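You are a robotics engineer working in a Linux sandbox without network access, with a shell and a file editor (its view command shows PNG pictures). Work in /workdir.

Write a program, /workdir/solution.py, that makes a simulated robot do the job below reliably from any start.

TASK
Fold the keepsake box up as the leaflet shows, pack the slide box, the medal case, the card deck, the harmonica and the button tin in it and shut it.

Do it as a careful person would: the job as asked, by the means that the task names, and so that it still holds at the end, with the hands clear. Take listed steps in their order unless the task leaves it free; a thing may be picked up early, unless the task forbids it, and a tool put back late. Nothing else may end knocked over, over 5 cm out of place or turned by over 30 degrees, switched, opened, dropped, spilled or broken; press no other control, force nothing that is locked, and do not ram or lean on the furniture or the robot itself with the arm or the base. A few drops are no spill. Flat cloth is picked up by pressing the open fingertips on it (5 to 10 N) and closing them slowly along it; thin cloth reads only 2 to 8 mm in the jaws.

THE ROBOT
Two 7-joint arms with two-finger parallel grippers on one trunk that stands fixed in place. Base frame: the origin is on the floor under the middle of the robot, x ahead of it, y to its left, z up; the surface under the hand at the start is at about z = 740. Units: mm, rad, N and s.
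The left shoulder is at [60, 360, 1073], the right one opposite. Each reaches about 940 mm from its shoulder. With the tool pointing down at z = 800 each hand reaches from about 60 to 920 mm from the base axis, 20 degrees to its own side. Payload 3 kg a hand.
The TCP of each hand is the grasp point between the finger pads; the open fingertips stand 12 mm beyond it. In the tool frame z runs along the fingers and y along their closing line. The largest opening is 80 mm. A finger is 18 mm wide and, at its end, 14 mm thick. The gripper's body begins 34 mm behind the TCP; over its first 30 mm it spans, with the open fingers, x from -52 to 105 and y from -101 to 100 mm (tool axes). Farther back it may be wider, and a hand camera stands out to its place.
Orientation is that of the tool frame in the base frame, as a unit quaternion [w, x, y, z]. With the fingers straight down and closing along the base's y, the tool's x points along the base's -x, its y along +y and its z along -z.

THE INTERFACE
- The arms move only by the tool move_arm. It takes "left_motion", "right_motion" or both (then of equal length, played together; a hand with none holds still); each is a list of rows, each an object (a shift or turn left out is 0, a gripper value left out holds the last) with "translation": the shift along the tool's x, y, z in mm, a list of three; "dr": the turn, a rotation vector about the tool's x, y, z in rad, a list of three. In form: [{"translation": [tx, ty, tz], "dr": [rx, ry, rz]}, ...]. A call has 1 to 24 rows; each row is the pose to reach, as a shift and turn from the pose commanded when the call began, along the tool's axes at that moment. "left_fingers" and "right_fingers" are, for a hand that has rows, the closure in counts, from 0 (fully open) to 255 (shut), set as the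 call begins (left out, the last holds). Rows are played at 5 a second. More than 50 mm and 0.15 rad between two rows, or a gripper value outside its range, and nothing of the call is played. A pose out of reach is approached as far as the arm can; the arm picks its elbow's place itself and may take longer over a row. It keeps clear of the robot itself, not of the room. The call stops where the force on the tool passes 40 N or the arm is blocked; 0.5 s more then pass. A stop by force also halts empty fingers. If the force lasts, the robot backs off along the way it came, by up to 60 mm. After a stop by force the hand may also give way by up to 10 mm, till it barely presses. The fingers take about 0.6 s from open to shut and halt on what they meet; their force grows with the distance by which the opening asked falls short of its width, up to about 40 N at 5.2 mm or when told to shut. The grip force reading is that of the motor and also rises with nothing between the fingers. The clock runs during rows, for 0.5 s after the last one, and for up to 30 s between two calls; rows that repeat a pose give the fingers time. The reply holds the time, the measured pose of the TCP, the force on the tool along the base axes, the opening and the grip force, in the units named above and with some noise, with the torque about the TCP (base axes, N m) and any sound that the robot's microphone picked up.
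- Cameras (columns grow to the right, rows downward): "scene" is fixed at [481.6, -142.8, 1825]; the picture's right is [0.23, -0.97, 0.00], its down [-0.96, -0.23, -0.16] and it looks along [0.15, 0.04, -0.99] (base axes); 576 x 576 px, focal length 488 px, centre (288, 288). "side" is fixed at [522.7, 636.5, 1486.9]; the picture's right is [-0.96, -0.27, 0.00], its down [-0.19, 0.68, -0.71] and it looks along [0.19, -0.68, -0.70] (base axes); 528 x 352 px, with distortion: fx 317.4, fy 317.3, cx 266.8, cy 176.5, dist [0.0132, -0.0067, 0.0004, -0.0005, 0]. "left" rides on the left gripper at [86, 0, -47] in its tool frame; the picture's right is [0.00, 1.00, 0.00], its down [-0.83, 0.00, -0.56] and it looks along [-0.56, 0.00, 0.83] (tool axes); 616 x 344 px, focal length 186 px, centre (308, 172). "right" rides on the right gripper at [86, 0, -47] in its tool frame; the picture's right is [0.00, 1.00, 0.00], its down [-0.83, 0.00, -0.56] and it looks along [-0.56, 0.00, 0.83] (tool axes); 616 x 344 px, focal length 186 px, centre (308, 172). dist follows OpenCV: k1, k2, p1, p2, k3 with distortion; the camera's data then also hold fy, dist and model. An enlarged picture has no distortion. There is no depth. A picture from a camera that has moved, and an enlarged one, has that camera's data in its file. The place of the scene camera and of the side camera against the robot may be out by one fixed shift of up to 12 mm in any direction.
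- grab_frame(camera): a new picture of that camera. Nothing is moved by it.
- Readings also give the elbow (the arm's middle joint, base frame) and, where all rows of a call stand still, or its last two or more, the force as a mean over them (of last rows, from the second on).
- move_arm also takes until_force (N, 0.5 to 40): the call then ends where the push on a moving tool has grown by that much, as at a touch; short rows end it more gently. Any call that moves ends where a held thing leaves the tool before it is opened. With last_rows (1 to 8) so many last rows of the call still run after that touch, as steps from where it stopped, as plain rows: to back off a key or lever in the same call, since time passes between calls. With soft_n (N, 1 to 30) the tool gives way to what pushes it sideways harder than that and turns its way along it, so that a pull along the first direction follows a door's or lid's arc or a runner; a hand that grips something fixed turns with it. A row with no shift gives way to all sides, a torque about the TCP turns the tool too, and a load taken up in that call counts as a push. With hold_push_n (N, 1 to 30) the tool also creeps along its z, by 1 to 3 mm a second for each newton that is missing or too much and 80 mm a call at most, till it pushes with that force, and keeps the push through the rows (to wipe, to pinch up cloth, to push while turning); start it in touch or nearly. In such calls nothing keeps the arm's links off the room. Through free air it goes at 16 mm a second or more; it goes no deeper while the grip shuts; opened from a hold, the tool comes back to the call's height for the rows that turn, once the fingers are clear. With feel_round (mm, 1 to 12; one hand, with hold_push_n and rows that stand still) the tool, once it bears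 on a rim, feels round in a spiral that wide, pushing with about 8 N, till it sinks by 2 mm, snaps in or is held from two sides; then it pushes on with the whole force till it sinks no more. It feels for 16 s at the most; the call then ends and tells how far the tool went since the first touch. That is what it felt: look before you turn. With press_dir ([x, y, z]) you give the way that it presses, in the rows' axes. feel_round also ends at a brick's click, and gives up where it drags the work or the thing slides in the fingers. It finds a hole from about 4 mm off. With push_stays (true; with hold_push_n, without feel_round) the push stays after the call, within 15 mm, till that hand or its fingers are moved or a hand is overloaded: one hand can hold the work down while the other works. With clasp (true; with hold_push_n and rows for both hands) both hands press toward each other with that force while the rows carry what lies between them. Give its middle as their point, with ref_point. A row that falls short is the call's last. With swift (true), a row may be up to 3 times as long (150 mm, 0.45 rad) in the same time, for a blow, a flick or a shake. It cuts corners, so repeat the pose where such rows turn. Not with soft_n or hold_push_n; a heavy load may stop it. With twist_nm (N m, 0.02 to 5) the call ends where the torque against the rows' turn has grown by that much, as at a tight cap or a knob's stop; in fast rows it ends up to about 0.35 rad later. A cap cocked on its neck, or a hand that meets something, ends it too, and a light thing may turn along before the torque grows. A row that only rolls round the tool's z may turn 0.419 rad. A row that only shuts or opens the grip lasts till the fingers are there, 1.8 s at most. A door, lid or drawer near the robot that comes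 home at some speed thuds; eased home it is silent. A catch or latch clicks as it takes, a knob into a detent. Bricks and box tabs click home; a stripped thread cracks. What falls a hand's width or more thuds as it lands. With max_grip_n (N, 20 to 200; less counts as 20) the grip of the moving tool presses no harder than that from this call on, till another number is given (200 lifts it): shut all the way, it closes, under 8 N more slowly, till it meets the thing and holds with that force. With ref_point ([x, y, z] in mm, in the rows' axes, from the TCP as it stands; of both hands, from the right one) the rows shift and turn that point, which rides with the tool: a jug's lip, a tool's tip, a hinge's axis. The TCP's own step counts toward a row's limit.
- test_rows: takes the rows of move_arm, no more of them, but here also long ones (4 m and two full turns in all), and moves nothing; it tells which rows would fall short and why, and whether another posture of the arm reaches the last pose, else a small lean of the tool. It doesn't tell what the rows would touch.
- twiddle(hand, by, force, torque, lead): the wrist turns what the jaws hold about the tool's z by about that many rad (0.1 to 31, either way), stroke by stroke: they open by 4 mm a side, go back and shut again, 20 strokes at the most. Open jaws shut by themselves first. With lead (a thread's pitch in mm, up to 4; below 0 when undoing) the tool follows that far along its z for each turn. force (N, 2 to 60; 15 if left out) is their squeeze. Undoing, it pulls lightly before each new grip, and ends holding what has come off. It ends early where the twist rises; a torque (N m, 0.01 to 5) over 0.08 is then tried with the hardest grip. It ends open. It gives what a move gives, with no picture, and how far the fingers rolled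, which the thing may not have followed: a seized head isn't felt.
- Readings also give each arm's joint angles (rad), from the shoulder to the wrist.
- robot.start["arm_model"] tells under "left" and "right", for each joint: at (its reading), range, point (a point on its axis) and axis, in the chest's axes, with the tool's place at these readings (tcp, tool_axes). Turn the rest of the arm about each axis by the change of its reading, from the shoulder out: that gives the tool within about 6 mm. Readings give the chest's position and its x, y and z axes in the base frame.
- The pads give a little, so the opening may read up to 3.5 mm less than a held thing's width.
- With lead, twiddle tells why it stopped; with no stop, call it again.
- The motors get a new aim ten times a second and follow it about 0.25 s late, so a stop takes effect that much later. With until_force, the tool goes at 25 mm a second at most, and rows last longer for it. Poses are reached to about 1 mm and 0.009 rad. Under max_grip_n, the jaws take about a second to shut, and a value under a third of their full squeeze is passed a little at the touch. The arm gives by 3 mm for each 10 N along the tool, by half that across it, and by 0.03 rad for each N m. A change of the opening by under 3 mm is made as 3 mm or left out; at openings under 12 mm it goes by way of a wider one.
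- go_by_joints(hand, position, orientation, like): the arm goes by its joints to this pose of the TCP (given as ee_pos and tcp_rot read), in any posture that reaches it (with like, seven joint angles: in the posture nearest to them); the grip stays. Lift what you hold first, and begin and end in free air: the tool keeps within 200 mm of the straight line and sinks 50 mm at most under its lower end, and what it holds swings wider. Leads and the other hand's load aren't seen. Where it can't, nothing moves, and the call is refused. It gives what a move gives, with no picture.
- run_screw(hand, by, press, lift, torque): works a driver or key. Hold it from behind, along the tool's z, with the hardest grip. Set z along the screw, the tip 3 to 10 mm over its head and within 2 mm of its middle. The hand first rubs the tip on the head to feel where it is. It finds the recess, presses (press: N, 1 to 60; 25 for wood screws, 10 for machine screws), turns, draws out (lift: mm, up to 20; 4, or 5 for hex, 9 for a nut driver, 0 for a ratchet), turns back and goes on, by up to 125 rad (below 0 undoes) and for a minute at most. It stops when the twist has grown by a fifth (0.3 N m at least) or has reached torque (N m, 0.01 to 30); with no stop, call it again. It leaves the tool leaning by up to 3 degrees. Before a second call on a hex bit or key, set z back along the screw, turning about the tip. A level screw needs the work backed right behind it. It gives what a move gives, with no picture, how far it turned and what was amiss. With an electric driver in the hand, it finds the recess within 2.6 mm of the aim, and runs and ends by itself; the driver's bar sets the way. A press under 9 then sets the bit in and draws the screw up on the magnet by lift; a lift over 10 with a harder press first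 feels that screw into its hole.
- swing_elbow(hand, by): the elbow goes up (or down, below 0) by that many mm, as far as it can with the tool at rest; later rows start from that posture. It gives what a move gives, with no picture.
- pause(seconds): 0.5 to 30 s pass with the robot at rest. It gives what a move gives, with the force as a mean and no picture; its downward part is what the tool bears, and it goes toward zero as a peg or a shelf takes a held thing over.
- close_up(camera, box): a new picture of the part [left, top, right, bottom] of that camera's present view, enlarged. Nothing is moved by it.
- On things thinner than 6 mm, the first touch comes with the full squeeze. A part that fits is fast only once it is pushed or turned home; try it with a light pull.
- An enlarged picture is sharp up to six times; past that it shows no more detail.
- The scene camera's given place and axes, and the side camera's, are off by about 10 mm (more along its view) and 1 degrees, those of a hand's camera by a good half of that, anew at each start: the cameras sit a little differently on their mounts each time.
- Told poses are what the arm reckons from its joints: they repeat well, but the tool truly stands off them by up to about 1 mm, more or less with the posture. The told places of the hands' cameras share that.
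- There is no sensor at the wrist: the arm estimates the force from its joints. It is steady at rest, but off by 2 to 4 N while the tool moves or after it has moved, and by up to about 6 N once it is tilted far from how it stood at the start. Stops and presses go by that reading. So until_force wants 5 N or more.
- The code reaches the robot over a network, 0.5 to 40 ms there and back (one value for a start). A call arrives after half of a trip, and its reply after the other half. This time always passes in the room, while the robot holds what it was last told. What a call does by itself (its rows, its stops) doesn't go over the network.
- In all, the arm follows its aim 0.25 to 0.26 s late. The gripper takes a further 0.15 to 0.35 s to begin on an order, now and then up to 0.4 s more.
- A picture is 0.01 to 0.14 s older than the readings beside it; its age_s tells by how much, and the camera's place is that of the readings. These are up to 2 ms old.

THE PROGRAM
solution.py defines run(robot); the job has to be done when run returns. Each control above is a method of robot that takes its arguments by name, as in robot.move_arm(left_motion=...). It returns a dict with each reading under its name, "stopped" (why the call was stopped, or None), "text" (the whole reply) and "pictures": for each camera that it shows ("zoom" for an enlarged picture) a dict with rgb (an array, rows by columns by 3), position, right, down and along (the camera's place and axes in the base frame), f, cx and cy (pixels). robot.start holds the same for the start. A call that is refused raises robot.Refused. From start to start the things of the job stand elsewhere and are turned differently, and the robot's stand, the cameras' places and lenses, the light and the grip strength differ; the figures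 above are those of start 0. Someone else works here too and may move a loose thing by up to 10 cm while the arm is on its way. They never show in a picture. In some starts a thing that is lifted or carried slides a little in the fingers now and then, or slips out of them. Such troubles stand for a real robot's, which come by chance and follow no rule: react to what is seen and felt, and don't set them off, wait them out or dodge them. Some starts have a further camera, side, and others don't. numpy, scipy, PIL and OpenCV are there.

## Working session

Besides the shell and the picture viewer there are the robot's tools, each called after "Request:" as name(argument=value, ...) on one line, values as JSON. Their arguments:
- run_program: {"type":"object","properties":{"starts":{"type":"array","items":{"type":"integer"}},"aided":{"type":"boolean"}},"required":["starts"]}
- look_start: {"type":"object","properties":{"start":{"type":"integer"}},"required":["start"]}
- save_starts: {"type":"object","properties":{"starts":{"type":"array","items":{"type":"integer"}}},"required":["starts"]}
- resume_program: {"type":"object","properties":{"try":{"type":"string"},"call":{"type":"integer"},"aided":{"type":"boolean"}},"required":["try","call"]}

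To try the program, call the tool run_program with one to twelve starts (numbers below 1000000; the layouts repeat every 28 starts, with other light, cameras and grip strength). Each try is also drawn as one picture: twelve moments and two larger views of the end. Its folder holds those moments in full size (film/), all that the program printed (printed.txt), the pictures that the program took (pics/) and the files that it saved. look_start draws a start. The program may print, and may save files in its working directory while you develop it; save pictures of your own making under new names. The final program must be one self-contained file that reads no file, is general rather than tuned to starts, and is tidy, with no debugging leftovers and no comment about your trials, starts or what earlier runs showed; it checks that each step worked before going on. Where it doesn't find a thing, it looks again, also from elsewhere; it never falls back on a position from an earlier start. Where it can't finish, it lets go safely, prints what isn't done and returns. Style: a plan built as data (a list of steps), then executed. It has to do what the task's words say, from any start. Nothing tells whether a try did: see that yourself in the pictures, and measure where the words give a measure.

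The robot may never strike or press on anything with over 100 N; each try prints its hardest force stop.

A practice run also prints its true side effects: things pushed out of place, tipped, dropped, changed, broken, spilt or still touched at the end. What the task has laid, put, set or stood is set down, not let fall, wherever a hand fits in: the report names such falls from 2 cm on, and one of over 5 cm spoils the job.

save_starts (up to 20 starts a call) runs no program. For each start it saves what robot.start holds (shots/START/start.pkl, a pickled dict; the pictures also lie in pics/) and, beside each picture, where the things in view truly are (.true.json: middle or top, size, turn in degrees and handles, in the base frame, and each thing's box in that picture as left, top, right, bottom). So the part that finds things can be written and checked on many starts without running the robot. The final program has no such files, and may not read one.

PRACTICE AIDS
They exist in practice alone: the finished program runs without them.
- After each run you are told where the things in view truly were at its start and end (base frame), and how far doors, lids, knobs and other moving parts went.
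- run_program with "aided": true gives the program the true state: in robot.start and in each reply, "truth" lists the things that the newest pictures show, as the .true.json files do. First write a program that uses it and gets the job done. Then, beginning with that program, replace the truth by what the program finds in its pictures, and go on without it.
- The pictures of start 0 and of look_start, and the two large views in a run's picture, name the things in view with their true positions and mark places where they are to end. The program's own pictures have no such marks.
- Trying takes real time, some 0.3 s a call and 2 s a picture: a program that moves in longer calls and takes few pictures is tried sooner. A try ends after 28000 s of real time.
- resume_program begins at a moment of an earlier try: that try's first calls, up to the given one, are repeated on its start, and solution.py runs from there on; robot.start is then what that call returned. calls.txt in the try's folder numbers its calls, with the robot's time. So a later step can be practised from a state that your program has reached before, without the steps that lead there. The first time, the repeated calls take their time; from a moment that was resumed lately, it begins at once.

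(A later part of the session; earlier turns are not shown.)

Request:
run_program(starts=[56,57,58,59,60,61,62,63,64,65,66,68], aided=true)

```text
start 56: the program ran to its end; ended at 1730 s after 1266 calls; force stops 2, the hardest at 44 N; side effects: none; picture: runs/100_start56/film.png
truly, at the start (base frame, mm): keepsake box middle [678.0, -171.0, 741.0], turned 12.0 degrees; slide box middle [614.0, 346.0, 750.0], turned 165.0 degrees; keepsake box inside top [678.0, -169.0, 743.0], turned 12.0 degrees; medal case middle [750.0, 326.0, 750.0], turned -110.0 degrees; card deck middle [568.0, -459.0, 749.0], turned -84.0 degrees; harmonica middle [729.0, -497.0, 749.0], turned 48.0 degrees; button tin middle [844.0, -459.0, 750.0], turned 35.0 degrees; keepsake box left front ear middle [581.0, -326.0, 741.0], turned to -0.0 degrees (shut 90.0, open 0.0); keepsake box left side middle [554.0, -197.0, 741.0], turned to 0.0 degrees (shut 90.0, open 0.0); keepsake box front wall middle [705.0, -300.0, 741.0], turned to -0.0 degrees (shut 90.0, open 0.0); keepsake box wall top middle [711.0, -329.0, 741.0], turned to -0.0 degrees (shut 90.0, open 0.0); keepsake box inner wall middle [717.0, -356.0, 741.0], turned to 0.0 degrees (shut 90.0, open 0.0); keepsake box left lid wing middle [510.0, 63.0, 741.0], turned to 0.0 degrees (shut 90.0, open 0.0); keepsake box left back ear middle [527.0, -68.0, 741.0], turned to 0.0 degrees (shut 90.0, open 0.0); keepsake box lid middle [626.0, 83.0, 741.0], turned to 0.0 degrees (shut 90.0, open 0.0); keepsake box lid flap middle [601.0, 203.0, 741.0], turned to 0.0 degrees (shut 90.0, open 0.0)
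truly, at the end (base frame, mm): keepsake box middle [621.0, -208.0, 741.0], turned 0.0 degrees; slide box middle [660.0, -246.0, 753.0], turned 89.0 degrees; keepsake box inside top [621.0, -206.0, 743.0], turned 0.0 degrees; medal case middle [664.0, -164.0, 753.0], turned 90.0 degrees; card deck middle [581.0, -241.0, 752.0], turned 180.0 degrees; harmonica middle [587.0, -137.0, 752.0], turned 0.0 degrees; button tin middle [580.0, -181.0, 753.0], turned 124.0 degrees; keepsake box left front ear middle [548.0, -311.0, 767.0], turned to 89.6 degrees (shut 90.0, open 0.0); keepsake box left side middle [519.0, -207.0, 767.0], turned to 89.4 degrees (shut 90.0, open 0.0); keepsake box left lid wing middle [525.0, -204.0, 771.0], turned to 94.7 degrees (shut 90.0, open 0.0); keepsake box wall top middle [620.0, -311.0, 793.0], turned to 89.2 degrees (shut 90.0, open 0.0); keepsake box front wall middle [620.0, -314.0, 767.0], turned to 89.4 degrees (shut 90.0, open 0.0); keepsake box inner wall middle [620.0, -307.0, 768.0], turned to 90.0 degrees (shut 90.0, open 0.0); keepsake box lid flap middle [620.0, -303.0, 769.0], turned to 86.7 degrees (shut 90.0, open 0.0); keepsake box lid middle [621.0, -201.0, 791.0], turned to 93.0 degrees (shut 90.0, open 0.0); keepsake box right front ear middle [693.0, -311.0, 767.0], turned to 89.6 degrees (shut 90.0, open 0.0)
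truly, parts that move: keepsake box left front ear turns from 90 (shut) to 0 (open) degrees: -0 at the start, -77.2 to 145.3 on the way, 89.6 at the end; keepsake box left side turns from 90 (shut) to 0 (open) degrees: 0 at the start, 0 to 161.9 on the way, 89.4 at the end; keepsake box front wall turns from 90 (shut) to 0 (open) degrees: -0 at the start, -0.1 to 90.5 on the way, 89.4 at the end; keepsake box wall top turns from 90 (shut) to 0 (open) degrees: -0 at the start, -0.2 to 98.1 on the way, 89.2 at the end; keepsake box inner wall turns from 90 (shut) to 0 (open) degrees: 0 at the start, -1.9 to 99.8 on the way, 90 at the end; keepsake box left lid wing turns from 90 (shut) to 0 (open) degrees: 0 at the start, 0 to 162.1 on the way, 94.7 at the end; keepsake box left back ear turns from 90 (shut) to 0 (open) degrees: 0 at the start, -77.6 to 149.9 on the way, 89.5 at the end; keepsake box lid turns from 90 (shut) to 0 (open) degrees: 0 at the start, -2.2 to 93 on the way, 93 at the end
DONE call 1266 t 1730 real 3103

start 57: the program ran to its end; ended at 1847 s after 1390 calls; force stops 2, the hardest at 47 N; side effects: none; picture: runs/100_start57/film.png
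truly, at the start (base frame, mm): keepsake box middle [689.0, -36.0, 741.0], turned 12.0 degrees; slide box middle [917.0, 278.0, 750.0], turned 58.0 degrees; keepsake box inside top [689.0, -34.0, 743.0], turned 12.0 degrees; medal case middle [760.0, 401.0, 750.0], turned 126.0 degrees; card deck middle [915.0, -325.0, 749.0], turned -56.0 degrees; harmonica middle [703.0, -341.0, 749.0], turned 74.0 degrees; button tin middle [820.0, -409.0, 750.0], turned 87.0 degrees; keepsake box left lid wing middle [520.0, 196.0, 741.0], turned to 0.0 degrees (shut 90.0, open 0.0); keepsake box left back ear middle [538.0, 66.0, 741.0], turned to 0.0 degrees (shut 90.0, open 0.0); keepsake box lid middle [635.0, 217.0, 741.0], turned to 0.0 degrees (shut 90.0, open 0.0); keepsake box back wall middle [662.0, 93.0, 741.0], turned to -0.0 degrees (shut 90.0, open 0.0); keepsake box lid flap middle [610.0, 337.0, 741.0], turned to 0.0 degrees (shut 90.0, open 0.0); keepsake box left side middle [565.0, -63.0, 741.0], turned to 0.0 degrees (shut 90.0, open 0.0); keepsake box right lid wing middle [749.0, 245.0, 741.0], turned to 0.0 degrees (shut 90.0, open 0.0); keepsake box right back ear middle [786.0, 119.0, 741.0], turned to 0.0 degrees (shut 90.0, open 0.0)
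truly, at the end (base frame, mm): keepsake box middle [658.0, -205.0, 741.0], turned 0.0 degrees; slide box middle [695.0, -245.0, 753.0], turned -90.0 degrees; keepsake box inside top [658.0, -204.0, 743.0], turned 0.0 degrees; medal case middle [701.0, -163.0, 753.0], turned 90.0 degrees; card deck middle [621.0, -242.0, 752.0], turned 0.0 degrees; harmonica middle [623.0, -136.0, 752.0], turned -1.0 degrees; button tin middle [616.0, -182.0, 753.0], turned 177.0 degrees; keepsake box left front ear middle [586.0, -309.0, 766.0], turned to 89.6 degrees (shut 90.0, open 0.0); keepsake box left side middle [557.0, -205.0, 767.0], turned to 91.0 degrees (shut 90.0, open 0.0); keepsake box wall top middle [657.0, -309.0, 793.0], turned to 88.4 degrees (shut 90.0, open 0.0); keepsake box front wall middle [657.0, -312.0, 767.0], turned to 89.4 degrees (shut 90.0, open 0.0); keepsake box inner wall middle [657.0, -305.0, 768.0], turned to 90.8 degrees (shut 90.0, open 0.0); keepsake box left back ear middle [585.0, -98.0, 766.0], turned to 81.4 degrees (shut 90.0, open 0.0); keepsake box lid flap middle [659.0, 169.0, 764.0], turned to 46.9 degrees (shut 90.0, open 0.0); keepsake box right front ear middle [730.0, -309.0, 767.0], turned to 89.6 degrees (shut 90.0, open 0.0)
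truly, parts that move: keepsake box left lid wing turns from 90 (shut) to 0 (open) degrees: 0 at the start, 0 to 161.2 on the way, 94.6 at the end; keepsake box left back ear turns from 90 (shut) to 0 (open) degrees: 0 at the start, -74 to 151 on the way, 81.4 at the end; keepsake box lid turns from 90 (shut) to 0 (open) degrees: 0 at the start, -2.2 to 9 on the way, -2.2 at the end; keepsake box back wall turns from 90 (shut) to 0 (open) degrees: -0 at the start, -0.2 to 56.8 on the way, 3.3 at the end; keepsake box lid flap turns from 90 (shut) to 0 (open) degrees: 0 at the start, 0 to 94.5 on the way, 46.9 at the end; keepsake box left side turns from 90 (shut) to 0 (open) degrees: 0 at the start, 0 to 160.9 on the way, 91 at the end; keepsake box right lid wing turns from 90 (shut) to 0 (open) degrees: 0 at the start, 0 to 162.1 on the way, 94.7 at the end; keepsake box right back ear turns from 90 (shut) to 0 (open) degrees: 0 at the start, -77.4 to 149.2 on the way, 86.5 at the end
GAVE UP raise the back wall and the lid out of reach call 1388 t 1844

start 58: the program ran to its end; ended at 1708 s after 1259 calls; force stops 4, the hardest at 44 N; side effects: none; picture: runs/100_start58/film.png
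truly, at the start (base frame, mm): keepsake box middle [610.0, -154.0, 741.0], turned 26.0 degrees; slide box middle [736.0, 324.0, 750.0], turned -146.0 degrees; keepsake box inside top [609.0, -152.0, 743.0], turned 26.0 degrees; medal case middle [879.0, 244.0, 750.0], turned -155.0 degrees; card deck middle [602.0, -518.0, 749.0], turned -129.0 degrees; harmonica middle [862.0, -377.0, 749.0], turned -111.0 degrees; button tin middle [717.0, -435.0, 750.0], turned -92.0 degrees; keepsake box lid middle [495.0, 79.0, 741.0], turned to 0.0 degrees (shut 90.0, open 0.0); keepsake box left lid wing middle [389.0, 30.0, 741.0], turned to 0.0 degrees (shut 90.0, open 0.0); keepsake box back wall middle [551.0, -35.0, 741.0], turned to -0.0 degrees (shut 90.0, open 0.0); keepsake box left front ear middle [554.0, -329.0, 741.0], turned to 0.0 degrees (shut 90.0, open 0.0); keepsake box left side middle [496.0, -210.0, 741.0], turned to 0.0 degrees (shut 90.0, open 0.0); keepsake box right lid wing middle [599.0, 134.0, 741.0], turned to 0.0 degrees (shut 90.0, open 0.0); keepsake box lid flap middle [441.0, 189.0, 741.0], turned to 0.0 degrees (shut 90.0, open 0.0); keepsake box left back ear middle [438.0, -92.0, 741.0], turned to 0.0 degrees (shut 90.0, open 0.0); keepsake box right back ear middle [666.0, 20.0, 741.0], turned to 0.0 degrees (shut 90.0, open 0.0)
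truly, at the end (base frame, mm): keepsake box middle [623.0, -215.0, 741.0], turned 0.0 degrees; slide box middle [663.0, -254.0, 753.0], turned 89.0 degrees; keepsake box inside top [623.0, -213.0, 743.0], turned 0.0 degrees; medal case middle [666.0, -174.0, 753.0], turned 90.0 degrees; card deck middle [585.0, -250.0, 752.0], turned -180.0 degrees; harmonica middle [588.0, -147.0, 752.0], turned 179.0 degrees; button tin middle [583.0, -189.0, 753.0], turned -2.0 degrees; keepsake box left front ear middle [551.0, -318.0, 767.0], turned to 89.6 degrees (shut 90.0, open 0.0); keepsake box left side middle [522.0, -215.0, 767.0], turned to 90.2 degrees (shut 90.0, open 0.0); keepsake box left lid wing middle [528.0, -211.0, 770.0], turned to 94.5 degrees (shut 90.0, open 0.0); keepsake box wall top middle [623.0, -319.0, 793.0], turned to 89.7 degrees (shut 90.0, open 0.0); keepsake box front wall middle [623.0, -322.0, 767.0], turned to 89.4 degrees (shut 90.0, open 0.0); keepsake box inner wall middle [623.0, -315.0, 767.0], turned to 89.6 degrees (shut 90.0, open 0.0); keepsake box lid flap middle [623.0, -310.0, 768.0], turned to 86.3 degrees (shut 90.0, open 0.0); keepsake box lid middle [623.0, -208.0, 791.0], turned to 93.4 degrees (shut 90.0, open 0.0); keepsake box right front ear middle [695.0, -319.0, 767.0], turned to 89.6 degrees (shut 90.0, open 0.0)
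truly, parts that move: keepsake box lid turns from 90 (shut) to 0 (open) degrees: 0 at the start, -2.3 to 93.4 on the way, 93.4 at the end; keepsake box left lid wing turns from 90 (shut) to 0 (open) degrees: 0 at the start, 0 to 160.9 on the way, 94.5 at the end; keepsake box back wall turns from 90 (shut) to 0 (open) degrees: -0 at the start, -0.2 to 90.5 on the way, 87.6 at the end; keepsake box left front ear turns from 90 (shut) to 0 (open) degrees: 0 at the start, -76.6 to 144.7 on the way, 89.6 at the end; keepsake box left side turns from 90 (shut) to 0 (open) degrees: 0 at the start, 0 to 161.8 on the way, 90.2 at the end; keepsake box right lid wing turns from 90 (shut) to 0 (open) degrees: 0 at the start, 0 to 166.5 on the way, 97.6 at the end; keepsake box lid flap turns from 90 (shut) to 0 (open) degrees: 0 at the start, 0 to 109.1 on the way, 86.3 at the end; keepsake box left back ear turns from 90 (shut) to 0 (open) degrees: 0 at the start, -77 to 151.3 on the way, 89.5 at the end
DONE call 1259 t 1708 real 3039

start 59: the program ran to its end; ended at 1822 s after 1311 calls; force stops 1, the hardest at 40 N; side effects: none; picture: runs/100_start59/film.png
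truly, at the start (base frame, mm): keepsake box middle [671.0, 14.0, 741.0], turned -13.0 degrees; slide box middle [556.0, 502.0, 750.0], turned 146.0 degrees; keepsake box inside top [671.0, 16.0, 743.0], turned -13.0 degrees; medal case middle [727.0, 562.0, 750.0], turned -13.0 degrees; card deck middle [598.0, -293.0, 749.0], turned -10.0 degrees; harmonica middle [734.0, -314.0, 749.0], turned 112.0 degrees; button tin middle [853.0, -152.0, 750.0], turned -177.0 degrees; keepsake box left back ear middle [576.0, 171.0, 741.0], turned to 0.0 degrees (shut 90.0, open 0.0); keepsake box left lid wing middle [615.0, 296.0, 741.0], turned to 0.0 degrees (shut 90.0, open 0.0); keepsake box inner wall middle [629.0, -171.0, 741.0], turned to 0.0 degrees (shut 90.0, open 0.0); keepsake box wall top middle [635.0, -143.0, 741.0], turned to -0.0 degrees (shut 90.0, open 0.0); keepsake box front wall middle [642.0, -115.0, 741.0], turned to -0.0 degrees (shut 90.0, open 0.0); keepsake box back wall middle [700.0, 143.0, 741.0], turned to -0.0 degrees (shut 90.0, open 0.0); keepsake box lid middle [728.0, 267.0, 741.0], turned to 0.0 degrees (shut 90.0, open 0.0); keepsake box left side middle [547.0, 42.0, 741.0], turned to 0.0 degrees (shut 90.0, open 0.0); keepsake box left front ear middle [518.0, -87.0, 741.0], turned to -0.0 degrees (shut 90.0, open 0.0)
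truly, at the end (base frame, mm): keepsake box middle [621.0, -216.0, 741.0], turned 0.0 degrees; slide box middle [661.0, -253.0, 753.0], turned 90.0 degrees; medal case middle [665.0, -171.0, 753.0], turned -91.0 degrees; card deck middle [582.0, -250.0, 752.0], turned 0.0 degrees; harmonica middle [589.0, -148.0, 752.0], turned 180.0 degrees; button tin middle [581.0, -191.0, 753.0], turned -87.0 degrees; keepsake box left front ear middle [548.0, -319.0, 767.0], turned to 89.6 degrees (shut 90.0, open 0.0); keepsake box left side middle [520.0, -216.0, 767.0], turned to 90.6 degrees (shut 90.0, open 0.0); keepsake box left lid wing middle [526.0, -212.0, 771.0], turned to 95.3 degrees (shut 90.0, open 0.0); keepsake box wall top middle [620.0, -320.0, 793.0], turned to 89.6 degrees (shut 90.0, open 0.0); keepsake box front wall middle [620.0, -323.0, 767.0], turned to 89.4 degrees (shut 90.0, open 0.0); keepsake box lid flap middle [620.0, -312.0, 770.0], turned to 86.9 degrees (shut 90.0, open 0.0); keepsake box inner wall middle [620.0, -316.0, 767.0], turned to 89.6 degrees (shut 90.0, open 0.0); keepsake box lid middle [621.0, -209.0, 792.0], turned to 92.9 degrees (shut 90.0, open 0.0); keepsake box right front ear middle [692.0, -320.0, 767.0], turned to 89.6 degrees (shut 90.0, open 0.0); keepsake box left back ear middle [549.0, -113.0, 767.0], turned to 89.5 degrees (shut 90.0, open 0.0)
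truly, parts that move: keepsake box left back ear turns from 90 (shut) to 0 (open) degrees: 0 at the start, -77 to 151.6 on the way, 89.5 at the end; keepsake box left lid wing turns from 90 (shut) to 0 (open) degrees: 0 at the start, 0 to 163.8 on the way, 95.3 at the end; keepsake box inner wall turns from 90 (shut) to 0 (open) degrees: 0 at the start, -5.9 to 99.9 on the way, 89.6 at the end; keepsake box wall top turns from 90 (shut) to 0 (open) degrees: -0 at the start, -0.2 to 103.3 on the way, 89.6 at the end; keepsake box front wall turns from 90 (shut) to 0 (open) degrees: -0 at the start, -0.1 to 90.6 on the way, 89.4 at the end; keepsake box back wall turns from 90 (shut) to 0 (open) degrees: -0 at the start, -0.4 to 90.5 on the way, 87.6 at the end; keepsake box lid turns from 90 (shut) to 0 (open) degrees: 0 at the start, -2.3 to 92.9 on the way, 92.9 at the end; keepsake box left side turns from 90 (shut) to 0 (open) degrees: 0 at the start, 0 to 161.7 on the way, 90.6 at the end
DONE call 1311 t 1822 real 3236

start 60: the program ran to its end; ended at 1647 s after 1257 calls; force stops 1, the hardest at 40 N; side effects: none; picture: runs/100_start60/film.png
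truly, at the start (base frame, mm): keepsake box middle [668.0, -31.0, 741.0], turned 21.0 degrees; slide box middle [533.0, 497.0, 750.0], turned -84.0 degrees; keepsake box inside top [667.0, -30.0, 743.0], turned 21.0 degrees; medal case middle [787.0, 420.0, 750.0], turned 131.0 degrees; card deck middle [508.0, -417.0, 749.0], turned -95.0 degrees; harmonica middle [592.0, -393.0, 749.0], turned -106.0 degrees; button tin middle [616.0, -288.0, 750.0], turned -158.0 degrees; keepsake box lid middle [576.0, 211.0, 741.0], turned to 0.0 degrees (shut 90.0, open 0.0); keepsake box left lid wing middle [465.0, 173.0, 741.0], turned to 0.0 degrees (shut 90.0, open 0.0); keepsake box right lid wing middle [684.0, 256.0, 741.0], turned to 0.0 degrees (shut 90.0, open 0.0); keepsake box lid flap middle [532.0, 325.0, 741.0], turned to 0.0 degrees (shut 90.0, open 0.0); keepsake box back wall middle [621.0, 92.0, 741.0], turned to -0.0 degrees (shut 90.0, open 0.0); keepsake box left front ear middle [596.0, -200.0, 741.0], turned to -0.0 degrees (shut 90.0, open 0.0); keepsake box left back ear middle [502.0, 47.0, 741.0], turned to 0.0 degrees (shut 90.0, open 0.0); keepsake box right back ear middle [740.0, 137.0, 741.0], turned to 0.0 degrees (shut 90.0, open 0.0); keepsake box wall top middle [725.0, -182.0, 741.0], turned to -0.0 degrees (shut 90.0, open 0.0)
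truly, at the end (base frame, mm): keepsake box middle [727.0, -211.0, 741.0], turned 4.0 degrees; slide box middle [764.0, -246.0, 753.0], turned -86.0 degrees; keepsake box inside top [727.0, -209.0, 743.0], turned 4.0 degrees; medal case middle [763.0, -165.0, 753.0], turned 94.0 degrees; card deck middle [687.0, -248.0, 752.0], turned -177.0 degrees; harmonica middle [683.0, -143.0, 752.0], turned -175.0 degrees; button tin middle [682.0, -188.0, 753.0], turned -94.0 degrees; keepsake box left front ear middle [663.0, -319.0, 767.0], turned to 89.6 degrees (shut 90.0, open 0.0); keepsake box left side middle [626.0, -219.0, 767.0], turned to 90.2 degrees (shut 90.0, open 0.0); keepsake box left lid wing middle [624.0, -130.0, 877.0], turned to 91.3 degrees (shut 90.0, open 0.0); keepsake box wall top middle [735.0, -314.0, 793.0], turned to 89.3 degrees (shut 90.0, open 0.0); keepsake box front wall middle [736.0, -317.0, 767.0], turned to 89.4 degrees (shut 90.0, open 0.0); keepsake box inner wall middle [735.0, -310.0, 768.0], turned to 89.9 degrees (shut 90.0, open 0.0)
truly, parts that move: keepsake box lid turns from 90 (shut) to 0 (open) degrees: 0 at the start, -2.3 to 88.4 on the way, 53.6 at the end; keepsake box left lid wing turns from 90 (shut) to 0 (open) degrees: 0 at the start, 0 to 160.9 on the way, 91.3 at the end; keepsake box right lid wing turns from 90 (shut) to 0 (open) degrees: 0 at the start, 0 to 164.3 on the way, 95.1 at the end; keepsake box lid flap turns from 90 (shut) to 0 (open) degrees: 0 at the start, 0 to 100.4 on the way, 37.1 at the end; keepsake box back wall turns from 90 (shut) to 0 (open) degrees: -0 at the start, -0.2 to 90.5 on the way, 52.8 at the end; keepsake box left front ear turns from 90 (shut) to 0 (open) degrees: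 -0 at the start, -72.9 to 145.1 on the way, 89.6 at the end; keepsake box left back ear turns from 90 (shut) to 0 (open) degrees: 0 at the start, -73.3 to 153.1 on the way, 88.4 at the end; keepsake box right back ear turns from 90 (shut) to 0 (open) degrees: 0 at the start, -78.4 to 151.9 on the way, 87.5 at the end
GAVE UP press the lid shut the back wall has not come up call 1252 t 1640

start 61: the program ran to its end; ended at 1820 s after 1281 calls; force stops 0; side effects: none; picture: runs/100_start61/film.png
truly, at the start (base frame, mm): keepsake box middle [604.0, -97.0, 741.0], turned -6.0 degrees; slide box middle [520.0, 317.0, 750.0], turned -32.0 degrees; keepsake box inside top [604.0, -95.0, 743.0], turned -6.0 degrees; medal case middle [684.0, 371.0, 750.0], turned -71.0 degrees; card deck middle [502.0, -373.0, 749.0], turned -84.0 degrees; harmonica middle [858.0, -383.0, 749.0], turned 59.0 degrees; button tin middle [606.0, -476.0, 750.0], turned -9.0 degrees; keepsake box lid middle [629.0, 161.0, 741.0], turned to 0.0 degrees (shut 90.0, open 0.0); keepsake box lid flap middle [640.0, 283.0, 741.0], turned to 0.0 degrees (shut 90.0, open 0.0); keepsake box right lid wing middle [746.0, 153.0, 741.0], turned to 0.0 degrees (shut 90.0, open 0.0); keepsake box left lid wing middle [512.0, 176.0, 741.0], turned to 0.0 degrees (shut 90.0, open 0.0); keepsake box back wall middle [616.0, 35.0, 741.0], turned to -0.0 degrees (shut 90.0, open 0.0); keepsake box right back ear middle [743.0, 22.0, 741.0], turned to 0.0 degrees (shut 90.0, open 0.0); keepsake box left back ear middle [490.0, 47.0, 741.0], turned to 0.0 degrees (shut 90.0, open 0.0); leaflet middle [925.0, -37.0, 873.0], turned -85.0 degrees; keepsake box right side middle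 [730.0, -109.0, 741.0], turned to 0.0 degrees (shut 90.0, open 0.0)
truly, at the end (base frame, mm): keepsake box middle [620.0, -216.0, 741.0], turned -1.0 degrees; slide box middle [659.0, -253.0, 753.0], turned -90.0 degrees; keepsake box inside top [620.0, -214.0, 743.0], turned -1.0 degrees; medal case middle [664.0, -174.0, 753.0], turned -91.0 degrees; card deck middle [583.0, -250.0, 752.0], turned 180.0 degrees; harmonica middle [588.0, -146.0, 752.0], turned -1.0 degrees; button tin middle [581.0, -189.0, 753.0], turned 81.0 degrees; keepsake box left front ear middle [547.0, -319.0, 767.0], turned to 89.6 degrees (shut 90.0, open 0.0); keepsake box left side middle [519.0, -215.0, 767.0], turned to 90.3 degrees (shut 90.0, open 0.0); keepsake box left lid wing middle [525.0, -211.0, 771.0], turned to 95.2 degrees (shut 90.0, open 0.0); keepsake box wall top middle [619.0, -319.0, 793.0], turned to 89.8 degrees (shut 90.0, open 0.0); keepsake box front wall middle [619.0, -323.0, 767.0], turned to 89.4 degrees (shut 90.0, open 0.0); keepsake box inner wall middle [619.0, -316.0, 767.0], turned to 89.4 degrees (shut 90.0, open 0.0); keepsake box lid flap middle [619.0, -311.0, 769.0], turned to 86.7 degrees (shut 90.0, open 0.0); keepsake box lid middle [620.0, -209.0, 791.0], turned to 93.0 degrees (shut 90.0, open 0.0); keepsake box right front ear middle [691.0, -320.0, 767.0], turned to 89.6 degrees (shut 90.0, open 0.0)
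truly, parts that move: keepsake box lid turns from 90 (shut) to 0 (open) degrees: 0 at the start, -2.3 to 93 on the way, 93 at the end; keepsake box lid flap turns from 90 (shut) to 0 (open) degrees: 0 at the start, 0 to 111.4 on the way, 86.7 at the end; keepsake box right lid wing turns from 90 (shut) to 0 (open) degrees: 0 at the start, 0 to 165.8 on the way, 96.6 at the end; keepsake box left lid wing turns from 90 (shut) to 0 (open) degrees: 0 at the start, 0 to 162.8 on the way, 95.2 at the end; keepsake box back wall turns from 90 (shut) to 0 (open) degrees: -0 at the start, -0.2 to 90.5 on the way, 87.6 at the end; keepsake box right back ear turns from 90 (shut) to 0 (open) degrees: 0 at the start, -78.6 to 150 on the way, 89.5 at the end; keepsake box left back ear turns from 90 (shut) to 0 (open) degrees: 0 at the start, -77.8 to 152.7 on the way, 89.5 at the end; keepsake box right side turns from 90 (shut) to 0 (open) degrees: 0 at the start, 0 to 162.2 on the way, 90.2 at the end
DONE call 1281 t 1820 real 3151

start 62: the program ran to its end; ended at 1737 s after 1252 calls; force stops 1, the hardest at 40 N; side effects: none; picture: runs/100_start62/film.png
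truly, at the start (base frame, mm): keepsake box middle [662.0, -60.0, 741.0], turned 18.0 degrees; slide box middle [568.0, 487.0, 750.0], turned 12.0 degrees; keepsake box inside top [662.0, -58.0, 743.0], turned 18.0 degrees; medal case middle [788.0, 392.0, 750.0], turned -133.0 degrees; card deck middle [542.0, -384.0, 749.0], turned -47.0 degrees; harmonica middle [697.0, -488.0, 749.0], turned 52.0 degrees; button tin middle [748.0, -371.0, 750.0], turned -124.0 degrees; keepsake box back wall middle [621.0, 65.0, 741.0], turned to -0.0 degrees (shut 90.0, open 0.0); keepsake box lid middle [580.0, 186.0, 741.0], turned to 0.0 degrees (shut 90.0, open 0.0); keepsake box right lid wing middle [691.0, 226.0, 741.0], turned to 0.0 degrees (shut 90.0, open 0.0); keepsake box right back ear middle [741.0, 105.0, 741.0], turned to 0.0 degrees (shut 90.0, open 0.0); keepsake box left lid wing middle [468.0, 152.0, 741.0], turned to 0.0 degrees (shut 90.0, open 0.0); keepsake box left back ear middle [500.0, 25.0, 741.0], turned to 0.0 degrees (shut 90.0, open 0.0); keepsake box lid flap middle [542.0, 302.0, 741.0], turned to 0.0 degrees (shut 90.0, open 0.0); keepsake box left front ear middle [584.0, -226.0, 741.0], turned to -0.0 degrees (shut 90.0, open 0.0); keepsake box right side middle [783.0, -20.0, 741.0], turned to 0.0 degrees (shut 90.0, open 0.0)
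truly, at the end (base frame, mm): keepsake box middle [621.0, -212.0, 741.0], turned -1.0 degrees; slide box middle [663.0, -251.0, 753.0], turned -91.0 degrees; keepsake box inside top [621.0, -210.0, 743.0], turned -1.0 degrees; medal case middle [664.0, -168.0, 753.0], turned 89.0 degrees; card deck middle [581.0, -245.0, 752.0], turned -1.0 degrees; harmonica middle [588.0, -142.0, 752.0], turned -1.0 degrees; button tin middle [581.0, -187.0, 753.0], turned -35.0 degrees; keepsake box left front ear middle [547.0, -314.0, 767.0], turned to 89.6 degrees (shut 90.0, open 0.0); keepsake box left side middle [519.0, -210.0, 767.0], turned to 89.4 degrees (shut 90.0, open 0.0); keepsake box left lid wing middle [526.0, -206.0, 771.0], turned to 95.1 degrees (shut 90.0, open 0.0); keepsake box wall top middle [619.0, -315.0, 793.0], turned to 89.4 degrees (shut 90.0, open 0.0); keepsake box front wall middle [619.0, -318.0, 767.0], turned to 89.4 degrees (shut 90.0, open 0.0); keepsake box inner wall middle [619.0, -311.0, 768.0], turned to 89.8 degrees (shut 90.0, open 0.0); keepsake box lid flap middle [620.0, -307.0, 769.0], turned to 86.7 degrees (shut 90.0, open 0.0); keepsake box lid middle [621.0, -205.0, 791.0], turned to 93.1 degrees (shut 90.0, open 0.0); keepsake box right front ear middle [691.0, -316.0, 767.0], turned to 89.6 degrees (shut 90.0, open 0.0)
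truly, parts that move: keepsake box back wall turns from 90 (shut) to 0 (open) degrees: -0 at the start, -0.2 to 90.5 on the way, 87.6 at the end; keepsake box lid turns from 90 (shut) to 0 (open) degrees: 0 at the start, -2.1 to 93.1 on the way, 93.1 at the end; keepsake box right lid wing turns from 90 (shut) to 0 (open) degrees: 0 at the start, 0 to 164.4 on the way, 95.8 at the end; keepsake box right back ear turns from 90 (shut) to 0 (open) degrees: 0 at the start, -78.1 to 152.2 on the way, 89.5 at the end; keepsake box left lid wing turns from 90 (shut) to 0 (open) degrees: 0 at the start, 0 to 163.2 on the way, 95.1 at the end; keepsake box left back ear turns from 90 (shut) to 0 (open) degrees: 0 at the start, -76.3 to 150.3 on the way, 89.5 at the end; keepsake box lid flap turns from 90 (shut) to 0 (open) degrees: 0 at the start, 0 to 101.5 on the way, 86.7 at the end; keepsake box left front ear turns from 90 (shut) to 0 (open) degrees: -0 at the start, -75.9 to 143.3 on the way, 89.6 at the end
DONE call 1252 t 1737 real 3117

start 63: the program ran to its end; ended at 1825 s after 1361 calls; force stops 2, the hardest at 40 N; side effects: none; picture: runs/100_start63/film.png
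truly, at the start (base frame, mm): keepsake box middle [644.0, -73.0, 741.0], turned -16.0 degrees; slide box middle [607.0, 364.0, 750.0], turned 142.0 degrees; keepsake box inside top [644.0, -71.0, 743.0], turned -16.0 degrees; medal case middle [882.0, 461.0, 750.0], turned -152.0 degrees; card deck middle [563.0, -369.0, 749.0], turned -25.0 degrees; harmonica middle [747.0, -418.0, 749.0], turned 15.0 degrees; button tin middle [903.0, -253.0, 750.0], turned 36.0 degrees; keepsake box inner wall middle [592.0, -255.0, 741.0], turned to 0.0 degrees (shut 90.0, open 0.0); keepsake box wall top middle [600.0, -228.0, 741.0], turned to -0.0 degrees (shut 90.0, open 0.0); keepsake box front wall middle [608.0, -200.0, 741.0], turned to -0.0 degrees (shut 90.0, open 0.0); keepsake box right front ear middle [730.0, -235.0, 741.0], turned to -0.0 degrees (shut 90.0, open 0.0); keepsake box left lid wing middle [603.0, 212.0, 741.0], turned to 0.0 degrees (shut 90.0, open 0.0); keepsake box left back ear middle [557.0, 89.0, 741.0], turned to 0.0 degrees (shut 90.0, open 0.0); keepsake box left front ear middle [485.0, -166.0, 741.0], turned to -0.0 degrees (shut 90.0, open 0.0); keepsake box lid middle [715.0, 177.0, 741.0], turned to 0.0 degrees (shut 90.0, open 0.0); keepsake box right side middle [766.0, -108.0, 741.0], turned to 0.0 degrees (shut 90.0, open 0.0)
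truly, at the end (base frame, mm): keepsake box middle [620.0, -213.0, 741.0], turned 0.0 degrees; slide box middle [659.0, -252.0, 753.0], turned 90.0 degrees; keepsake box inside top [620.0, -212.0, 743.0], turned 0.0 degrees; medal case middle [664.0, -173.0, 753.0], turned 90.0 degrees; card deck middle [580.0, -248.0, 752.0], turned 0.0 degrees; harmonica middle [578.0, -143.0, 756.0], turned 0.0 degrees; button tin middle [579.0, -186.0, 753.0], turned 126.0 degrees; keepsake box left front ear middle [547.0, -316.0, 766.0], turned to 89.6 degrees (shut 90.0, open 0.0); keepsake box left side middle [519.0, -213.0, 767.0], turned to 91.0 degrees (shut 90.0, open 0.0); keepsake box left lid wing middle [524.0, -209.0, 771.0], turned to 93.6 degrees (shut 90.0, open 0.0); keepsake box wall top middle [619.0, -317.0, 793.0], turned to 89.9 degrees (shut 90.0, open 0.0); keepsake box front wall middle [619.0, -320.0, 767.0], turned to 89.4 degrees (shut 90.0, open 0.0); keepsake box inner wall middle [619.0, -313.0, 767.0], turned to 89.3 degrees (shut 90.0, open 0.0); keepsake box lid flap middle [619.0, -309.0, 769.0], turned to 86.7 degrees (shut 90.0, open 0.0); keepsake box lid middle [620.0, -206.0, 791.0], turned to 93.0 degrees (shut 90.0, open 0.0); keepsake box right front ear middle [691.0, -317.0, 767.0], turned to 89.6 degrees (shut 90.0, open 0.0)
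truly, parts that move: keepsake box inner wall turns from 90 (shut) to 0 (open) degrees: 0 at the start, -6.3 to 98.5 on the way, 89.3 at the end; keepsake box wall top turns from 90 (shut) to 0 (open) degrees: -0 at the start, -0.2 to 107.4 on the way, 89.9 at the end; keepsake box front wall turns from 90 (shut) to 0 (open) degrees: -0 at the start, -0.1 to 90.6 on the way, 89.4 at the end; keepsake box right front ear turns from 90 (shut) to 0 (open) degrees: -0 at the start, -77.6 to 145.1 on the way, 89.6 at the end; keepsake box left lid wing turns from 90 (shut) to 0 (open) degrees: 0 at the start, 0 to 160.5 on the way, 93.6 at the end; keepsake box left back ear turns from 90 (shut) to 0 (open) degrees: 0 at the start, -76.5 to 151.6 on the way, 89.5 at the end; keepsake box left front ear turns from 90 (shut) to 0 (open) degrees: -0 at the start, -76 to 145.5 on the way, 89.6 at the end; keepsake box lid turns from 90 (shut) to 0 (open) degrees: 0 at the start, -2.2 to 93 on the way, 93 at the end
DONE call 1361 t 1825 real 3124

start 64: the program ran to its end; ended at 1752 s after 1262 calls; force stops 1, the hardest at 42 N; side effects: none; picture: runs/100_start64/film.png
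truly, at the start (base frame, mm): keepsake box middle [633.0, -10.0, 741.0], turned 8.0 degrees; slide box middle [917.0, 392.0, 750.0], turned -144.0 degrees; keepsake box inside top [633.0, -8.0, 743.0], turned 8.0 degrees; medal case middle [715.0, 524.0, 750.0], turned 117.0 degrees; card deck middle [579.0, -421.0, 749.0], turned 144.0 degrees; harmonica middle [792.0, -394.0, 749.0], turned 56.0 degrees; button tin middle [554.0, -308.0, 750.0], turned 148.0 degrees; keepsake box back wall middle [614.0, 121.0, 741.0], turned to -0.0 degrees (shut 90.0, open 0.0); keepsake box lid middle [596.0, 247.0, 741.0], turned to 0.0 degrees (shut 90.0, open 0.0); keepsake box inner wall middle [660.0, -197.0, 741.0], turned to 0.0 degrees (shut 90.0, open 0.0); keepsake box left lid wing middle [480.0, 234.0, 741.0], turned to 0.0 degrees (shut 90.0, open 0.0); keepsake box left back ear middle [489.0, 103.0, 741.0], turned to 0.0 degrees (shut 90.0, open 0.0); keepsake box wall top middle [656.0, -169.0, 741.0], turned to -0.0 degrees (shut 90.0, open 0.0); keepsake box right lid wing middle [712.0, 267.0, 741.0], turned to 0.0 degrees (shut 90.0, open 0.0); keepsake box left front ear middle [526.0, -159.0, 741.0], turned to -0.0 degrees (shut 90.0, open 0.0); keepsake box right back ear middle [740.0, 139.0, 741.0], turned to 0.0 degrees (shut 90.0, open 0.0)
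truly, at the end (base frame, mm): keepsake box middle [619.0, -216.0, 741.0], turned 0.0 degrees; slide box middle [659.0, -253.0, 753.0], turned 90.0 degrees; keepsake box inside top [619.0, -214.0, 743.0], turned 0.0 degrees; medal case middle [662.0, -174.0, 753.0], turned 90.0 degrees; card deck middle [580.0, -251.0, 752.0], turned 180.0 degrees; harmonica middle [588.0, -146.0, 752.0], turned -1.0 degrees; button tin middle [580.0, -191.0, 753.0], turned -122.0 degrees; keepsake box left front ear middle [546.0, -319.0, 767.0], turned to 89.6 degrees (shut 90.0, open 0.0); keepsake box left side middle [517.0, -215.0, 767.0], turned to 89.5 degrees (shut 90.0, open 0.0); keepsake box left lid wing middle [523.0, -212.0, 771.0], turned to 94.4 degrees (shut 90.0, open 0.0); keepsake box wall top middle [618.0, -319.0, 793.0], turned to 90.2 degrees (shut 90.0, open 0.0); keepsake box front wall middle [618.0, -323.0, 767.0], turned to 89.4 degrees (shut 90.0, open 0.0); keepsake box inner wall middle [618.0, -316.0, 767.0], turned to 89.0 degrees (shut 90.0, open 0.0); keepsake box lid flap middle [618.0, -311.0, 769.0], turned to 86.7 degrees (shut 90.0, open 0.0); keepsake box lid middle [619.0, -209.0, 791.0], turned to 93.0 degrees (shut 90.0, open 0.0); keepsake box right front ear middle [690.0, -320.0, 767.0], turned to 89.6 degrees (shut 90.0, open 0.0)
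truly, parts that move: keepsake box back wall turns from 90 (shut) to 0 (open) degrees: -0 at the start, -0.2 to 90.5 on the way, 87.6 at the end; keepsake box lid turns from 90 (shut) to 0 (open) degrees: 0 at the start, -2.2 to 93 on the way, 93 at the end; keepsake box inner wall turns from 90 (shut) to 0 (open) degrees: 0 at the start, -6.2 to 100.5 on the way, 89 at the end; keepsake box left lid wing turns from 90 (shut) to 0 (open) degrees: 0 at the start, 0 to 162.3 on the way, 94.4 at the end; keepsake box left back ear turns from 90 (shut) to 0 (open) degrees: 0 at the start, -76.3 to 149.6 on the way, 89.4 at the end; keepsake box wall top turns from 90 (shut) to 0 (open) degrees: -0 at the start, -0.2 to 106 on the way, 90.2 at the end; keepsake box right lid wing turns from 90 (shut) to 0 (open) degrees: 0 at the start, 0 to 167.1 on the way, 96.3 at the end; keepsake box left front ear turns from 90 (shut) to 0 (open) degrees: -0 at the start, -75.9 to 144.8 on the way, 89.6 at the end
DONE call 1262 t 1752 real 3056

start 65: the program ran to its end; ended at 1726 s after 1290 calls; force stops 2, the hardest at 46 N; side effects: none; picture: runs/100_start65/film.png
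truly, at the start (base frame, mm): keepsake box middle [686.0, -140.0, 741.0], turned 17.0 degrees; slide box middle [682.0, 366.0, 750.0], turned 25.0 degrees; keepsake box inside top [685.0, -138.0, 743.0], turned 17.0 degrees; medal case middle [798.0, 274.0, 750.0], turned -54.0 degrees; card deck middle [608.0, -513.0, 749.0], turned -35.0 degrees; harmonica middle [704.0, -427.0, 749.0], turned 4.0 degrees; button tin middle [855.0, -440.0, 750.0], turned 39.0 degrees; keepsake box left lid wing middle [495.0, 76.0, 741.0], turned to 0.0 degrees (shut 90.0, open 0.0); keepsake box left back ear middle [525.0, -52.0, 741.0], turned to 0.0 degrees (shut 90.0, open 0.0); keepsake box lid middle [608.0, 107.0, 741.0], turned to 0.0 degrees (shut 90.0, open 0.0); keepsake box lid flap middle [572.0, 224.0, 741.0], turned to 0.0 degrees (shut 90.0, open 0.0); keepsake box back wall middle [646.0, -14.0, 741.0], turned to -0.0 degrees (shut 90.0, open 0.0); keepsake box left side middle [564.0, -178.0, 741.0], turned to 0.0 degrees (shut 90.0, open 0.0)
truly, at the end (base frame, mm): keepsake box middle [620.0, -215.0, 741.0], turned 0.0 degrees; slide box middle [660.0, -255.0, 753.0], turned -91.0 degrees; keepsake box inside top [620.0, -214.0, 743.0], turned 0.0 degrees; medal case middle [664.0, -170.0, 753.0], turned -90.0 degrees; card deck middle [581.0, -249.0, 752.0], turned 0.0 degrees; harmonica middle [586.0, -146.0, 752.0], turned -1.0 degrees; button tin middle [581.0, -191.0, 753.0], turned 129.0 degrees; keepsake box left front ear middle [547.0, -318.0, 767.0], turned to 89.6 degrees (shut 90.0, open 0.0); keepsake box left side middle [518.0, -215.0, 767.0], turned to 90.4 degrees (shut 90.0, open 0.0); keepsake box left lid wing middle [524.0,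 -211.0, 771.0], turned to 93.1 degrees (shut 90.0, open 0.0); keepsake box wall top middle [619.0, -319.0, 793.0], turned to 89.4 degrees (shut 90.0, open 0.0); keepsake box front wall middle [619.0, -322.0, 767.0], turned to 89.4 degrees (shut 90.0, open 0.0); keepsake box inner wall middle [619.0, -315.0, 768.0], turned to 89.8 degrees (shut 90.0, open 0.0); keepsake box lid flap middle [619.0, -311.0, 768.0], turned to 86.5 degrees (shut 90.0, open 0.0); keepsake box lid middle [620.0, -208.0, 791.0], turned to 93.3 degrees (shut 90.0, open 0.0); keepsake box right front ear middle [691.0, -319.0, 767.0], turned to 89.6 degrees (shut 90.0, open 0.0)
truly, parts that move: keepsake box left lid wing turns from 90 (shut) to 0 (open) degrees: 0 at the start, 0 to 159.3 on the way, 93.1 at the end; keepsake box left back ear turns from 90 (shut) to 0 (open) degrees: 0 at the start, -76.7 to 150 on the way, 89.5 at the end; keepsake box lid turns from 90 (shut) to 0 (open) degrees: 0 at the start, -2.4 to 93.3 on the way, 93.3 at the end; keepsake box lid flap turns from 90 (shut) to 0 (open) degrees: 0 at the start, 0 to 113.5 on the way, 86.5 at the end; keepsake box back wall turns from 90 (shut) to 0 (open) degrees: -0 at the start, -0.2 to 90.5 on the way, 87.6 at the end; keepsake box left side turns from 90 (shut) to 0 (open) degrees: 0 at the start, 0 to 161.7 on the way, 90.4 at the end; keepsake box right lid wing turns from 90 (shut) to 0 (open) degrees: 0 at the start, 0 to 162.1 on the way, 94.2 at the end; keepsake box left front ear turns from 90 (shut) to 0 (open) degrees: -0 at the start, -76.3 to 143.2 on the way, 89.6 at the end
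DONE call 1290 t 1726 real 2942

start 66: the program ran to its end; ended at 2068 s after 1474 calls; force stops 3, the hardest at 49 N; side effects: none; picture: runs/100_start66/film.png
truly, at the start (base frame, mm): keepsake box middle [622.0, -43.0, 741.0], turned -4.0 degrees; slide box middle [656.0, 464.0, 750.0], turned 52.0 degrees; keepsake box inside top [622.0, -42.0, 743.0], turned -4.0 degrees; medal case middle [811.0, 419.0, 750.0], turned -10.0 degrees; card deck middle [537.0, -503.0, 749.0], turned -175.0 degrees; harmonica middle [652.0, -360.0, 749.0], turned 114.0 degrees; button tin middle [883.0, -291.0, 750.0], turned -138.0 degrees; keepsake box inner wall middle [607.0, -232.0, 741.0], turned to 0.0 degrees (shut 90.0, open 0.0); keepsake box wall top middle [610.0, -204.0, 741.0], turned to -0.0 degrees (shut 90.0, open 0.0); keepsake box front wall middle [612.0, -175.0, 741.0], turned to -0.0 degrees (shut 90.0, open 0.0); keepsake box left front ear middle [485.0, -166.0, 741.0], turned to -0.0 degrees (shut 90.0, open 0.0); keepsake box left lid wing middle [524.0, 227.0, 741.0], turned to 0.0 degrees (shut 90.0, open 0.0); keepsake box right front ear middle [738.0, -185.0, 741.0], turned to -0.0 degrees (shut 90.0, open 0.0); keepsake box lid middle [641.0, 215.0, 741.0], turned to 0.0 degrees (shut 90.0, open 0.0); keepsake box left back ear middle [505.0, 97.0, 741.0], turned to 0.0 degrees (shut 90.0, open 0.0); keepsake box back wall middle [632.0, 88.0, 741.0], turned to -0.0 degrees (shut 90.0, open 0.0)
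truly, at the end (base frame, mm): keepsake box middle [710.0, -333.0, 741.0], turned -6.0 degrees; slide box middle [742.0, -365.0, 753.0], turned -98.0 degrees; keepsake box inside top [710.0, -331.0, 743.0], turned -6.0 degrees; medal case middle [755.0, -287.0, 753.0], turned -97.0 degrees; card deck middle [664.0, -356.0, 752.0], turned 172.0 degrees; harmonica middle [683.0, -252.0, 752.0], turned 173.0 degrees; button tin middle [670.0, -292.0, 753.0], turned -53.0 degrees; keepsake box left side middle [609.0, -322.0, 767.0], turned to 90.7 degrees (shut 90.0, open 0.0); keepsake box left lid wing middle [624.0, -226.0, 881.0], turned to 91.6 degrees (shut 90.0, open 0.0); keepsake box left front ear middle [628.0, -428.0, 767.0], turned to 89.6 degrees (shut 90.0, open 0.0); keepsake box wall top middle [699.0, -436.0, 792.0], turned to 91.7 degrees (shut 90.0, open 0.0); keepsake box lid flap middle [718.0, -258.0, 983.0], turned to 70.2 degrees (shut 90.0, open 0.0); keepsake box front wall middle [699.0, -439.0, 767.0], turned to 89.5 degrees (shut 90.0, open 0.0); keepsake box inner wall middle [699.0, -432.0, 767.0], turned to 87.5 degrees (shut 90.0, open 0.0); keepsake box left back ear middle [649.0, -221.0, 767.0], turned to 87.9 degrees (shut 90.0, open 0.0); keepsake box lid middle [722.0, -216.0, 881.0], turned to 49.6 degrees (shut 90.0, open 0.0)
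truly, parts that move: keepsake box inner wall turns from 90 (shut) to 0 (open) degrees: 0 at the start, -5.9 to 104.3 on the way, 87.5 at the end; keepsake box wall top turns from 90 (shut) to 0 (open) degrees: -0 at the start, -0.2 to 104.2 on the way, 91.7 at the end; keepsake box front wall turns from 90 (shut) to 0 (open) degrees: -0 at the start, -0.1 to 90.5 on the way, 89.5 at the end; keepsake box left front ear turns from 90 (shut) to 0 (open) degrees: -0 at the start, -76.3 to 144.6 on the way, 89.6 at the end; keepsake box left lid wing turns from 90 (shut) to 0 (open) degrees: 0 at the start, 0 to 160 on the way, 91.6 at the end; keepsake box right front ear turns from 90 (shut) to 0 (open) degrees: -0 at the start, -77.7 to 144.1 on the way, 89.6 at the end; keepsake box lid turns from 90 (shut) to 0 (open) degrees: 0 at the start, -2.2 to 81.5 on the way, 49.6 at the end; keepsake box left back ear turns from 90 (shut) to 0 (open) degrees: 0 at the start, -76.7 to 151.1 on the way, 87.9 at the end
GAVE UP bring the lid down and tuck its flap in out of reach call 1469 t 2062

start 68: the program ran to its end; ended at 2116 s after 1599 calls; force stops 5, the hardest at 49 N; side effects: none; picture: runs/100_start68/film.png
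truly, at the start (base frame, mm): keepsake box middle [708.0, 6.0, 741.0], turned -173.0 degrees; slide box middle [570.0, 421.0, 750.0], turned 119.0 degrees; keepsake box inside top [708.0, 4.0, 743.0], turned -173.0 degrees; medal case middle [722.0, 385.0, 750.0], turned 34.0 degrees; card deck middle [524.0, -358.0, 749.0], turned 102.0 degrees; harmonica middle [511.0, -193.0, 749.0], turned 77.0 degrees; button tin middle [907.0, -398.0, 750.0], turned 85.0 degrees; keepsake box inner wall middle [685.0, 194.0, 741.0], turned to 0.0 degrees (shut 90.0, open 0.0); keepsake box wall top middle [688.0, 166.0, 741.0], turned to -0.0 degrees (shut 90.0, open 0.0); keepsake box front wall middle [692.0, 137.0, 741.0], turned to -0.0 degrees (shut 90.0, open 0.0); keepsake box right lid wing middle [623.0, -269.0, 741.0], turned to 0.0 degrees (shut 90.0, open 0.0); keepsake box right front ear middle [566.0, 122.0, 741.0], turned to -0.0 degrees (shut 90.0, open 0.0); keepsake box left front ear middle [818.0, 152.0, 741.0], turned to -0.0 degrees (shut 90.0, open 0.0); keepsake box right back ear middle [598.0, -140.0, 741.0], turned to 0.0 degrees (shut 90.0, open 0.0); keepsake box lid middle [739.0, -252.0, 741.0], turned to 0.0 degrees (shut 90.0, open 0.0); keepsake box lid flap middle [754.0, -373.0, 741.0], turned to 0.0 degrees (shut 90.0, open 0.0)
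truly, at the end (base frame, mm): keepsake box middle [623.0, 215.0, 741.0], turned -180.0 degrees; slide box middle [662.0, 253.0, 753.0], turned 90.0 degrees; keepsake box inside top [623.0, 213.0, 743.0], turned -180.0 degrees; medal case middle [667.0, 170.0, 753.0], turned -90.0 degrees; card deck middle [586.0, 249.0, 752.0], turned -179.0 degrees; harmonica middle [591.0, 145.0, 752.0], turned 0.0 degrees; button tin middle [582.0, 190.0, 753.0], turned 175.0 degrees; keepsake box right front ear middle [549.0, 317.0, 767.0], turned to 89.6 degrees (shut 90.0, open 0.0); keepsake box right lid wing middle [527.0, 211.0, 794.0], turned to 94.4 degrees (shut 90.0, open 0.0); keepsake box right side middle [521.0, 214.0, 767.0], turned to 89.3 degrees (shut 90.0, open 0.0); keepsake box lid flap middle [622.0, 309.0, 813.0], turned to 88.3 degrees (shut 90.0, open 0.0); keepsake box wall top middle [622.0, 318.0, 792.0], turned to 91.4 degrees (shut 90.0, open 0.0); keepsake box front wall middle [622.0, 321.0, 767.0], turned to 89.4 degrees (shut 90.0, open 0.0); keepsake box inner wall middle [622.0, 314.0, 767.0], turned to 87.8 degrees (shut 90.0, open 0.0); keepsake box lid middle [623.0, 204.0, 813.0], turned to 81.8 degrees (shut 90.0, open 0.0); keepsake box left front ear middle [694.0, 319.0, 767.0], turned to 89.6 degrees (shut 90.0, open 0.0)
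truly, parts that move: keepsake box inner wall turns from 90 (shut) to 0 (open) degrees: 0 at the start, 0 to 136.4 on the way, 87.8 at the end; keepsake box wall top turns from 90 (shut) to 0 (open) degrees: -0 at the start, -2.1 to 91.5 on the way, 91.4 at the end; keepsake box front wall turns from 90 (shut) to 0 (open) degrees: -0 at the start, -0.1 to 90.9 on the way, 89.4 at the end; keepsake box right lid wing turns from 90 (shut) to 0 (open) degrees: 0 at the start, 0 to 161.6 on the way, 94.4 at the end; keepsake box right front ear turns from 90 (shut) to 0 (open) degrees: -0 at the start, -76.8 to 145.1 on the way, 89.6 at the end; keepsake box left front ear turns from 90 (shut) to 0 (open) degrees: -0 at the start, -78.5 to 144.8 on the way, 89.6 at the end; keepsake box right back ear turns from 90 (shut) to 0 (open) degrees: 0 at the start, -77.2 to 148.2 on the way, 89.3 at the end; keepsake box lid turns from 90 (shut) to 0 (open) degrees: 0 at the start, -2.3 to 81.9 on the way, 81.8 at the end
GAVE UP press the lid shut the lid does not stay shut call 1597 t 2110
```

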